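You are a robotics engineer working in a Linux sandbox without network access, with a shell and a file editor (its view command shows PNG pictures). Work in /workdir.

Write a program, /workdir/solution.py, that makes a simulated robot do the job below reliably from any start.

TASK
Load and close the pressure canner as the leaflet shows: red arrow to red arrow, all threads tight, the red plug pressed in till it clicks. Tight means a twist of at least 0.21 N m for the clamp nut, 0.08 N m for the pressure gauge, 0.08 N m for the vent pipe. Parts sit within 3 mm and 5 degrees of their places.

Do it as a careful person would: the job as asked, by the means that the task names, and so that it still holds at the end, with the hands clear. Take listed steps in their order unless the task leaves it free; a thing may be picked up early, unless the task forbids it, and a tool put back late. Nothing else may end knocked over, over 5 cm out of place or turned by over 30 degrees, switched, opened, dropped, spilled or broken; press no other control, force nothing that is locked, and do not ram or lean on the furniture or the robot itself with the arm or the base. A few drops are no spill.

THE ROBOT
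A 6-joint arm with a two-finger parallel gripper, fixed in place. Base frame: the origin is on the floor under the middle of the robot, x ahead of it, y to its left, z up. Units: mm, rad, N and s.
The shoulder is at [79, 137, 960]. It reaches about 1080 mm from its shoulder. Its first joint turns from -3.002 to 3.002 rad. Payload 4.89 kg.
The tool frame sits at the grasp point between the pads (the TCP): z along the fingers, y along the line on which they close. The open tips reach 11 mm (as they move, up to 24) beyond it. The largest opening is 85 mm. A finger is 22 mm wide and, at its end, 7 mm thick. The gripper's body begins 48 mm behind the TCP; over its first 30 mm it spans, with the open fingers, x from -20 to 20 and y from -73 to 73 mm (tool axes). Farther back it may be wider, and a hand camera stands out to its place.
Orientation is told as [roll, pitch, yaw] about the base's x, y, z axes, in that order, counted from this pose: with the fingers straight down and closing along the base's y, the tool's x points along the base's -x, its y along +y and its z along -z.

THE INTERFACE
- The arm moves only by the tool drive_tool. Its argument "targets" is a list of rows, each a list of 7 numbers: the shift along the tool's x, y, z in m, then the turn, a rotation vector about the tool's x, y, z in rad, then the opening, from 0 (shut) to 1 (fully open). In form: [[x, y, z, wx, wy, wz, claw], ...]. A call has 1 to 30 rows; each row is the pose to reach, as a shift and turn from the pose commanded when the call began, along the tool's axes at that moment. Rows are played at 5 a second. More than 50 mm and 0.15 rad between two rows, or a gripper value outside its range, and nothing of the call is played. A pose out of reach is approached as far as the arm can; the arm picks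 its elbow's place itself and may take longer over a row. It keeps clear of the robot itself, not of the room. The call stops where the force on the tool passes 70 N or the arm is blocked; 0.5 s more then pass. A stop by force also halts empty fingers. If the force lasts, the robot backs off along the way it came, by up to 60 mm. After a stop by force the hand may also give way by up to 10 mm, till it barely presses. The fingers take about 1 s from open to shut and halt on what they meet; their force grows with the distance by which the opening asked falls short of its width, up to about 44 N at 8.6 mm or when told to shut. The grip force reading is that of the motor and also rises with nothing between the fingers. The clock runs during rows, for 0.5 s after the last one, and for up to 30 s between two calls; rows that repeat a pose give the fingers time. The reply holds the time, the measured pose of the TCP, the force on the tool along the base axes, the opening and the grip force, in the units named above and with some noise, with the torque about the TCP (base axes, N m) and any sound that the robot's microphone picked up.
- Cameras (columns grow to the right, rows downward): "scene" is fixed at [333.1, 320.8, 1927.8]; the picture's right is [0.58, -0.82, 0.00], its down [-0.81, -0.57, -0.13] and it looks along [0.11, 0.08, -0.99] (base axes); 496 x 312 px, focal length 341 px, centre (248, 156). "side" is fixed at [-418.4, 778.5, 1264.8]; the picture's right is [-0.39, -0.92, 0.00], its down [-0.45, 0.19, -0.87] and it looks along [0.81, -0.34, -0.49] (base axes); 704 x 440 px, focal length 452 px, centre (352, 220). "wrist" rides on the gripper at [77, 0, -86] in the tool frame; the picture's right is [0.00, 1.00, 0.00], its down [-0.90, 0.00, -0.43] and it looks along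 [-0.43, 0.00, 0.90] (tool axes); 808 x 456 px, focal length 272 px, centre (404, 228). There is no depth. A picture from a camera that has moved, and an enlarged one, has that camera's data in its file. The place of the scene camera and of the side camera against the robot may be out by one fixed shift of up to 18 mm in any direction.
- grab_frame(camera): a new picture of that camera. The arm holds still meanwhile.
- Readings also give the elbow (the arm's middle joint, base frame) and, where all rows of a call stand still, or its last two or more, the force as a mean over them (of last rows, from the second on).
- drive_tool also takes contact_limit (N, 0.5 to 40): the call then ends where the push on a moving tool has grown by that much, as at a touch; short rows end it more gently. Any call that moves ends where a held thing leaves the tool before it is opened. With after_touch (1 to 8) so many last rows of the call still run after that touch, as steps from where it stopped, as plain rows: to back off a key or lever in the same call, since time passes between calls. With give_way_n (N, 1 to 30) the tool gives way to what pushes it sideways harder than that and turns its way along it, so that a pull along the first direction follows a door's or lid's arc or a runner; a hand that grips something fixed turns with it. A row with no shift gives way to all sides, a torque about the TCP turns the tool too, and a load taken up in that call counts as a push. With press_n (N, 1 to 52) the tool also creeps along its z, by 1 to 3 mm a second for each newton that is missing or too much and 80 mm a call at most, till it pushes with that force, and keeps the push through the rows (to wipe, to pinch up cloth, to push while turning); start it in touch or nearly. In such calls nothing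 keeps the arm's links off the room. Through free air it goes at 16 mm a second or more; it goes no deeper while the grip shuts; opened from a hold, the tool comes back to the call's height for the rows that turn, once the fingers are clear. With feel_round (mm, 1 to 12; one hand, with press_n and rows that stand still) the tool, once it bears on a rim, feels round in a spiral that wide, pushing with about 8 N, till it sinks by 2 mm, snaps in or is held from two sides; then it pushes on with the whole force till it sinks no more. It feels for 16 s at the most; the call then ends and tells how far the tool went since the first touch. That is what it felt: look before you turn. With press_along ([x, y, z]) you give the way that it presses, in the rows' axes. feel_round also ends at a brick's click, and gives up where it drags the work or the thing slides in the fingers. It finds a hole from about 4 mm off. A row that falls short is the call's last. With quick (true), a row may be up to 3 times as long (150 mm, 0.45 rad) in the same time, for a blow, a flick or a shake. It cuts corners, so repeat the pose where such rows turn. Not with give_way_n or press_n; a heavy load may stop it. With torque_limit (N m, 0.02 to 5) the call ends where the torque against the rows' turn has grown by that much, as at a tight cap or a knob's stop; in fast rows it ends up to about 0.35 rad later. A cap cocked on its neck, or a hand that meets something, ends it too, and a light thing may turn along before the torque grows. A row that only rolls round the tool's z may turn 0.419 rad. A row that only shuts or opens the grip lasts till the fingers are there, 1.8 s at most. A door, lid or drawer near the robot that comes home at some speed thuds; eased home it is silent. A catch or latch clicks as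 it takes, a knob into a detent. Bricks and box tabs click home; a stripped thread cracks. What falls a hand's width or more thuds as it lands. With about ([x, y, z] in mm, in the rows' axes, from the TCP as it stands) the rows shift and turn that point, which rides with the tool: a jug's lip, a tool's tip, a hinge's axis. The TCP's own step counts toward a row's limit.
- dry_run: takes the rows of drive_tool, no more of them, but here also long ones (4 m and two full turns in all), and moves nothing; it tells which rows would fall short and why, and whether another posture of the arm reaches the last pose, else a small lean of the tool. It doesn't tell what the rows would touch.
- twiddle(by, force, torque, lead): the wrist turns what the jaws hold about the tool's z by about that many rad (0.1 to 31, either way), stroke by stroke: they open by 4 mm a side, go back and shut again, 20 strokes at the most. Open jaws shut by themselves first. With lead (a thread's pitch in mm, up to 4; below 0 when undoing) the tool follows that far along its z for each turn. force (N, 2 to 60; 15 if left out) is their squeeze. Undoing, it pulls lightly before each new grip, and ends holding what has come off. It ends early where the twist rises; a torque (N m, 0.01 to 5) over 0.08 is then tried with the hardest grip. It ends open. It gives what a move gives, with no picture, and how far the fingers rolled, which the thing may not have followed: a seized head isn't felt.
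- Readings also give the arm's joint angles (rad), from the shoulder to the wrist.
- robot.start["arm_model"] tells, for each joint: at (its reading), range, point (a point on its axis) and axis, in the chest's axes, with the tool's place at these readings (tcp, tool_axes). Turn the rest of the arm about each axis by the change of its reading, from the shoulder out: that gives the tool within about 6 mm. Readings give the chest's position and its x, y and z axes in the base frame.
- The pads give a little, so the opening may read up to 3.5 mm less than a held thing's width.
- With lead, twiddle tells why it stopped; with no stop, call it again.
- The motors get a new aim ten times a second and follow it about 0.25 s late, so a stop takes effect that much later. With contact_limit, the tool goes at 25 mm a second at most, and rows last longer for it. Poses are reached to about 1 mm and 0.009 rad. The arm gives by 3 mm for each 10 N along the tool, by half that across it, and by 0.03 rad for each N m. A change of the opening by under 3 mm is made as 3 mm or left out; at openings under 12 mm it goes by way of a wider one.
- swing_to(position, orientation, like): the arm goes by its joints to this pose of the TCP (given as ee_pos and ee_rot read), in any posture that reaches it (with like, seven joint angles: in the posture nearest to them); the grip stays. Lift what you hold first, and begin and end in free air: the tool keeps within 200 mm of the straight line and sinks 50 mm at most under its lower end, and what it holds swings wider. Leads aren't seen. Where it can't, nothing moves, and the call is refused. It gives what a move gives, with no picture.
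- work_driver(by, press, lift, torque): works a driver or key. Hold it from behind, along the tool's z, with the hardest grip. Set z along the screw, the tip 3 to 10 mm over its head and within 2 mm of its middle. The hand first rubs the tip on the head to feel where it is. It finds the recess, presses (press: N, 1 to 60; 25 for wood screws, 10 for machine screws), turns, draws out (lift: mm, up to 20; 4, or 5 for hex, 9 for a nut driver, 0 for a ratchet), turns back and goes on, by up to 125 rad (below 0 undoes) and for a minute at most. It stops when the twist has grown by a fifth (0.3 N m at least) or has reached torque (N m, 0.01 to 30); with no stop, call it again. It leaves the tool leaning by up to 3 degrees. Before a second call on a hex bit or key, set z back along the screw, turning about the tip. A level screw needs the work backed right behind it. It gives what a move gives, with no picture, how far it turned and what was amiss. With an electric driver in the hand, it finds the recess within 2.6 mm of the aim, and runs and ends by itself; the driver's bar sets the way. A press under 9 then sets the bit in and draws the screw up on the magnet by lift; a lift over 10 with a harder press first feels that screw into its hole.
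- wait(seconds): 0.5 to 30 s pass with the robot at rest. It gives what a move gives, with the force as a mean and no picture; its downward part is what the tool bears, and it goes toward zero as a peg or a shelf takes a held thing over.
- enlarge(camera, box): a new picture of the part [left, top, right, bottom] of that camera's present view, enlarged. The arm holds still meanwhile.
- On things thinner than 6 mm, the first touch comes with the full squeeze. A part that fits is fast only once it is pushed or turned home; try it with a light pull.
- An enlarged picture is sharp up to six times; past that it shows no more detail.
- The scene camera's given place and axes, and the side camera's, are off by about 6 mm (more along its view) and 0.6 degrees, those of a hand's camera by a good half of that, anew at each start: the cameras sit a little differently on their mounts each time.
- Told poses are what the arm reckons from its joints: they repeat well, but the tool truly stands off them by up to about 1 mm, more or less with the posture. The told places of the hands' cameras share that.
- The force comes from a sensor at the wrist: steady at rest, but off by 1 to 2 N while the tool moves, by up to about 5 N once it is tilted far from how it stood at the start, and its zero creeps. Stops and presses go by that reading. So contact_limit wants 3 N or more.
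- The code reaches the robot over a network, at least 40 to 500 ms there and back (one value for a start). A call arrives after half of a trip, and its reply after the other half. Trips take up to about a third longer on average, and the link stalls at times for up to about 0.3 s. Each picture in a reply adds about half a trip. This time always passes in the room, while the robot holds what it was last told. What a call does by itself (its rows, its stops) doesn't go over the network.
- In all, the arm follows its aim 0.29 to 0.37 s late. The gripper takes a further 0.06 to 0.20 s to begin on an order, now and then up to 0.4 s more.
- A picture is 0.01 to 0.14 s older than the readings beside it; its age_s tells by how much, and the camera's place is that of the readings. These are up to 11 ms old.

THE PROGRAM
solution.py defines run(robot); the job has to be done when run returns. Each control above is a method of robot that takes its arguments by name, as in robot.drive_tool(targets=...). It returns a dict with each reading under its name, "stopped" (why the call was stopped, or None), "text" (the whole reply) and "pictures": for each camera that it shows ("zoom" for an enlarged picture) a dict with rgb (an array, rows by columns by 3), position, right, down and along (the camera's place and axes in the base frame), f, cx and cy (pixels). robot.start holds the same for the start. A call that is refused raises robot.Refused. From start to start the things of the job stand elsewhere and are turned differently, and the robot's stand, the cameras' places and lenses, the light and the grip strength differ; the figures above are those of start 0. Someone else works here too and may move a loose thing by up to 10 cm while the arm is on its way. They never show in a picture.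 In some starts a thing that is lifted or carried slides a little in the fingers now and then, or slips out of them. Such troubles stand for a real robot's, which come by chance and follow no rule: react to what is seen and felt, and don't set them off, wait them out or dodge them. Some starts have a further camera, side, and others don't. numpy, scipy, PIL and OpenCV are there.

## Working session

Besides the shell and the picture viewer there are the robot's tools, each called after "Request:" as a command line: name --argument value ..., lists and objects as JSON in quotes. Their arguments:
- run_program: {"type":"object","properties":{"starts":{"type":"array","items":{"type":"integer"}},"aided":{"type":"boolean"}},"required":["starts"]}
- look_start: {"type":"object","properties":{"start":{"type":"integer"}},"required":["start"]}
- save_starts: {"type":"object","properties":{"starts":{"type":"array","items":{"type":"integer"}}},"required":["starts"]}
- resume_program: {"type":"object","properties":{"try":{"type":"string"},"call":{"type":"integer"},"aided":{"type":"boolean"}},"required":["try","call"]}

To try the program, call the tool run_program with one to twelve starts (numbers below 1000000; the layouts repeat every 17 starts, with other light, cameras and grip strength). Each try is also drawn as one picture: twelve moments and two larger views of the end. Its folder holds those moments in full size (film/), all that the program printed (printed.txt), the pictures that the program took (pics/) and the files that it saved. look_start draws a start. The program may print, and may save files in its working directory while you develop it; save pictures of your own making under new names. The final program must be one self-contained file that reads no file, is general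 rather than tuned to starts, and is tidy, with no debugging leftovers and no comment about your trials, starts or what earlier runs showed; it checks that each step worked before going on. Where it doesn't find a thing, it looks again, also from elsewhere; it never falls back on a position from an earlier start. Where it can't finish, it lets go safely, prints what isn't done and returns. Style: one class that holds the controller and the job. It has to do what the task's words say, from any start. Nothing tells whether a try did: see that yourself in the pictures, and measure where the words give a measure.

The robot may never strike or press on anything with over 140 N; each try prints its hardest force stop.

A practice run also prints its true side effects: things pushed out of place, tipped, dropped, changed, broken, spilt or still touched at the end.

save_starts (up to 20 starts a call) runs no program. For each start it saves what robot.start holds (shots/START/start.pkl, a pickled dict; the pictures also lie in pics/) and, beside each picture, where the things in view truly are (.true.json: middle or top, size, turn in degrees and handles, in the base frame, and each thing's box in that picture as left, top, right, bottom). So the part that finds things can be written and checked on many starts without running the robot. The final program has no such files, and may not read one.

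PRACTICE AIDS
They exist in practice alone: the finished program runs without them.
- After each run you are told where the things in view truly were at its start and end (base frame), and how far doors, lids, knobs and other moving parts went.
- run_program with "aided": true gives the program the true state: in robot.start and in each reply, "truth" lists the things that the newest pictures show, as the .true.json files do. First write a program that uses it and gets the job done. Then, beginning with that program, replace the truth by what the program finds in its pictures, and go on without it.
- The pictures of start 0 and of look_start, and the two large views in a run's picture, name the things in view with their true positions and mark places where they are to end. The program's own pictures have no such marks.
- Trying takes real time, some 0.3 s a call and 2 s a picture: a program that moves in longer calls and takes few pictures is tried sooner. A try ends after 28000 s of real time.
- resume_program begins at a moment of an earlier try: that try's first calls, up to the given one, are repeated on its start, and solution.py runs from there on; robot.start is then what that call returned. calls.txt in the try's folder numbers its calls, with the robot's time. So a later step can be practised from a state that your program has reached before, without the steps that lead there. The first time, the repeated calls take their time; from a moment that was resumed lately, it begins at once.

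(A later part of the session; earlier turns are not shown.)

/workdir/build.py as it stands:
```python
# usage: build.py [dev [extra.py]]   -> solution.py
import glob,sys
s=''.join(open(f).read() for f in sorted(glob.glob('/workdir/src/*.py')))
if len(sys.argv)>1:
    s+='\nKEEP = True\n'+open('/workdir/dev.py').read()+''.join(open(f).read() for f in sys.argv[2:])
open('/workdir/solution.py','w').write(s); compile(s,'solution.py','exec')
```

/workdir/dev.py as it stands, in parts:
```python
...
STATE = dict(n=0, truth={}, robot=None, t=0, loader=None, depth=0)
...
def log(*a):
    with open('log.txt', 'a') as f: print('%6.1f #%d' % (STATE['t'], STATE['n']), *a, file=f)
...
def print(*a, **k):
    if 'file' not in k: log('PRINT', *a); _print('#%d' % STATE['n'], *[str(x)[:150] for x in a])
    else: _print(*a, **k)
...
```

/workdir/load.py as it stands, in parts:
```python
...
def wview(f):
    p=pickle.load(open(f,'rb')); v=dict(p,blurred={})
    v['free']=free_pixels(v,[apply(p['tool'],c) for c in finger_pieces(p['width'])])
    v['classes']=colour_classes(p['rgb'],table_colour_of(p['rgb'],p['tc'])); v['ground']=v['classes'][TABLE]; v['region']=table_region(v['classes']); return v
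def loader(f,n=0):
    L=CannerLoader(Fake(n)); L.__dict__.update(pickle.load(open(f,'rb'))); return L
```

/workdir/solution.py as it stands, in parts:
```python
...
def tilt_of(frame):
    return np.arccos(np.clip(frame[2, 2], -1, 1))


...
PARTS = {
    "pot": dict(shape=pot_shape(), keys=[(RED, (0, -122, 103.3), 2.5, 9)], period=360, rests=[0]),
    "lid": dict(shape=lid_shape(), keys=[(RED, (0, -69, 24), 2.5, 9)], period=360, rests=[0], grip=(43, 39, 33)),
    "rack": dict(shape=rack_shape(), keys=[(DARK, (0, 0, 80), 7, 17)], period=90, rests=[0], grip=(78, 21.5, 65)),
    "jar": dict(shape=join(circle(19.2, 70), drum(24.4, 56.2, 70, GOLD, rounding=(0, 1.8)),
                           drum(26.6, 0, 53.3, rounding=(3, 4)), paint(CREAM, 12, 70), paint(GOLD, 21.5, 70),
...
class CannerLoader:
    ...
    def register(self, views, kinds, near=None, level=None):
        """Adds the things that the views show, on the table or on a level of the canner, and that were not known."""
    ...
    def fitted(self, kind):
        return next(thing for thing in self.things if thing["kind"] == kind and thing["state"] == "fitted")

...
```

```bash
cd /workdir && export OMP_NUM_THREADS=1; python build.py && diff clean_026.py solution.py; awk 'length>120' solution.py | wc -l; grep -c "pickle\|open(\|log(\|STATE" solution.py; cat > t_jar6.py <<'E'
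from load import *
import solution
assert solution.PARTS['jar']['keys']==PARTS['jar']['keys'] and callable(solution.run)
NEW=list(PARTS['jar']['keys']); n=same=0; t0=time.time()
for d in sorted(glob.glob('runs/02[12458]_start*')):
    fs=sorted(glob.glob(d+'/w0[0-2]?.pkl')); snap=glob.glob(d+'/s*_rack0.pkl')[0]; out=[]
    for keys in (NEW[:2],NEW):
        PARTS['jar']['keys']=keys; L=loader(snap,int(d.split('start')[1]))
        vs=[wview(f) for f in fs[1:1+len(L.survey_points)]]
        for v in vs: v['frame']=v['frame']@L.mount
        L.things=[L.fitted('pot')]
        out.append(['%.2f %s t%d'%(x['score'],np.round(x['frame'][:2,3]),np.degrees(tilt_of(x['frame']))) for x in L.register(vs,['lid','rack','jar']) if x['kind']=='jar'])
    n+=1; same+=out[0]==out[1]
    if out[0]!=out[1]: print(d,out,flush=True)
    if time.time()-t0>280: break
print(n,'surveys',same,'identical')
E
timeout 340 python t_jar6.py; cat > l29.txt <<'E'
4007 -48 549 472 -48 552 523 602 469 497 475 547 421 548 473 -48 562 411 430 478 555 592 668 467 543 354 595 516 562 410 487 492
4008 -140 551 574 -140 556 625 548 522 604 569 501 578 551 575 -140 489 564 670 564 561 692 541 455 432 584 592 526 488 563 573 635
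4009 -49 521 512 131 517 460 525 565 469 516 574 508 521 511 -49 534 448 402 519 513 393 639 504 528 630 569 553 534 448 460 531
4010 -45 532 534 -45 480 534 533 586 585 534 532 482 534 534 -45 551 472 414 534 533 653 652 534 533 415 579 579 551 472 472 550
4002 -48 629 572 132 682 570 632 624 577 575 627 521 629 573 -48 643 510 623 454 636 691 511 579 749 566 677 616 642 510 568 593
E
python chk.py l29.txt; cat runs/02[679]_start*/printed.txt | sort | uniq -c
```

```text
238c238,239
< # keys:   a colour that gives the part away, a point amid that colour, and the least and greatest radius of the patch
---
> # keys:   a colour that gives the part away, a point amid that colour, and the least and greatest radius of the patch;
> #         a point off the axis along x is on the upper side of the part when it lies, and counts only then
250,251c251,252
<                 keys=[(CREAM, (0, 0, 70), 10, 27), (RED, (0, 0, 28), 7, 30)], period=0, rests=[0, 90],
<                 grip=(63, 49, 54)),
---
>                 keys=[(CREAM, (0, 0, 70), 10, 27), (RED, (0, 0, 28), 7, 30), (CREAM, (-22, 0, 29), 8, 18),
>                       (GOLD, (-12, 0, 63), 4, 10)], period=0, rests=[0, 90], grip=(63, 49, 54)),
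656a658,659
>                 if key[0] and not tilt:
>                     continue
0
0
20 surveys 20 identical
4007 rack 0.8 (0 deg) jars 1.2 / to pot 1.6 lid 1.0 (0 deg) nuts 1.0 fittings 0.8 weight 1.0
4008 rack 0.2 (0 deg) jars 1.8 / to pot 1.7 lid 1.2 (0 deg) nuts 0.8 fittings 0.9 weight 1.4
4009 rack 0.7 (0 deg) jars 1.3 / to pot 1.9 lid 0.7 (0 deg) nuts 0.8 fittings 1.0 weight 0.0
4010 rack 1.0 (0 deg) jars 1.1 / to pot 1.1 lid 1.0 (0 deg) nuts 0.0 fittings 0.6 weight 0.0
4002 rack 0.9 (0 deg) jars 1.4 / to pot 0.9 lid 0.9 (0 deg) nuts 0.6 fittings 0.5 weight 1.0
      1 Stopped: a step went wrong ten times. Not done: jar, lid, nut, pipe, gauge, plug, weight.
     17 The canner is loaded and closed.
      1 Trying again: the gauge slipped out of the fingers.
      4 Trying again: the jar has been moved.
     10 Trying again: the jar is not to be found.
      2 Trying again: the jar slipped out of the fingers.
      1 Trying again: the lid slipped out of the fingers.
      4 Trying again: the nut has been moved.
      1 Trying again: the rack has been moved.
      1 Trying again: the rack slipped out of the fingers.
      2 Trying again: the weight slipped out of the fingers.
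```

```bash
cd /workdir && ls -l solution.py && python3 -c "import ast;t=ast.parse(open('solution.py').read());print('parses; classes:',[n.name for n in t.body if isinstance(n,ast.ClassDef)],'run:',any(isinstance(n,ast.FunctionDef) and n.name=='run' for n in t.body))" && grep -nE "open\(|truth|pickle|imwrite|np\.load|np\.save" solution.py | head
```

```text
-rw-r--r-- 1 agent agent 96778 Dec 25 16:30 solution.py
parses; classes: ['CannerLoader'] run: True
```

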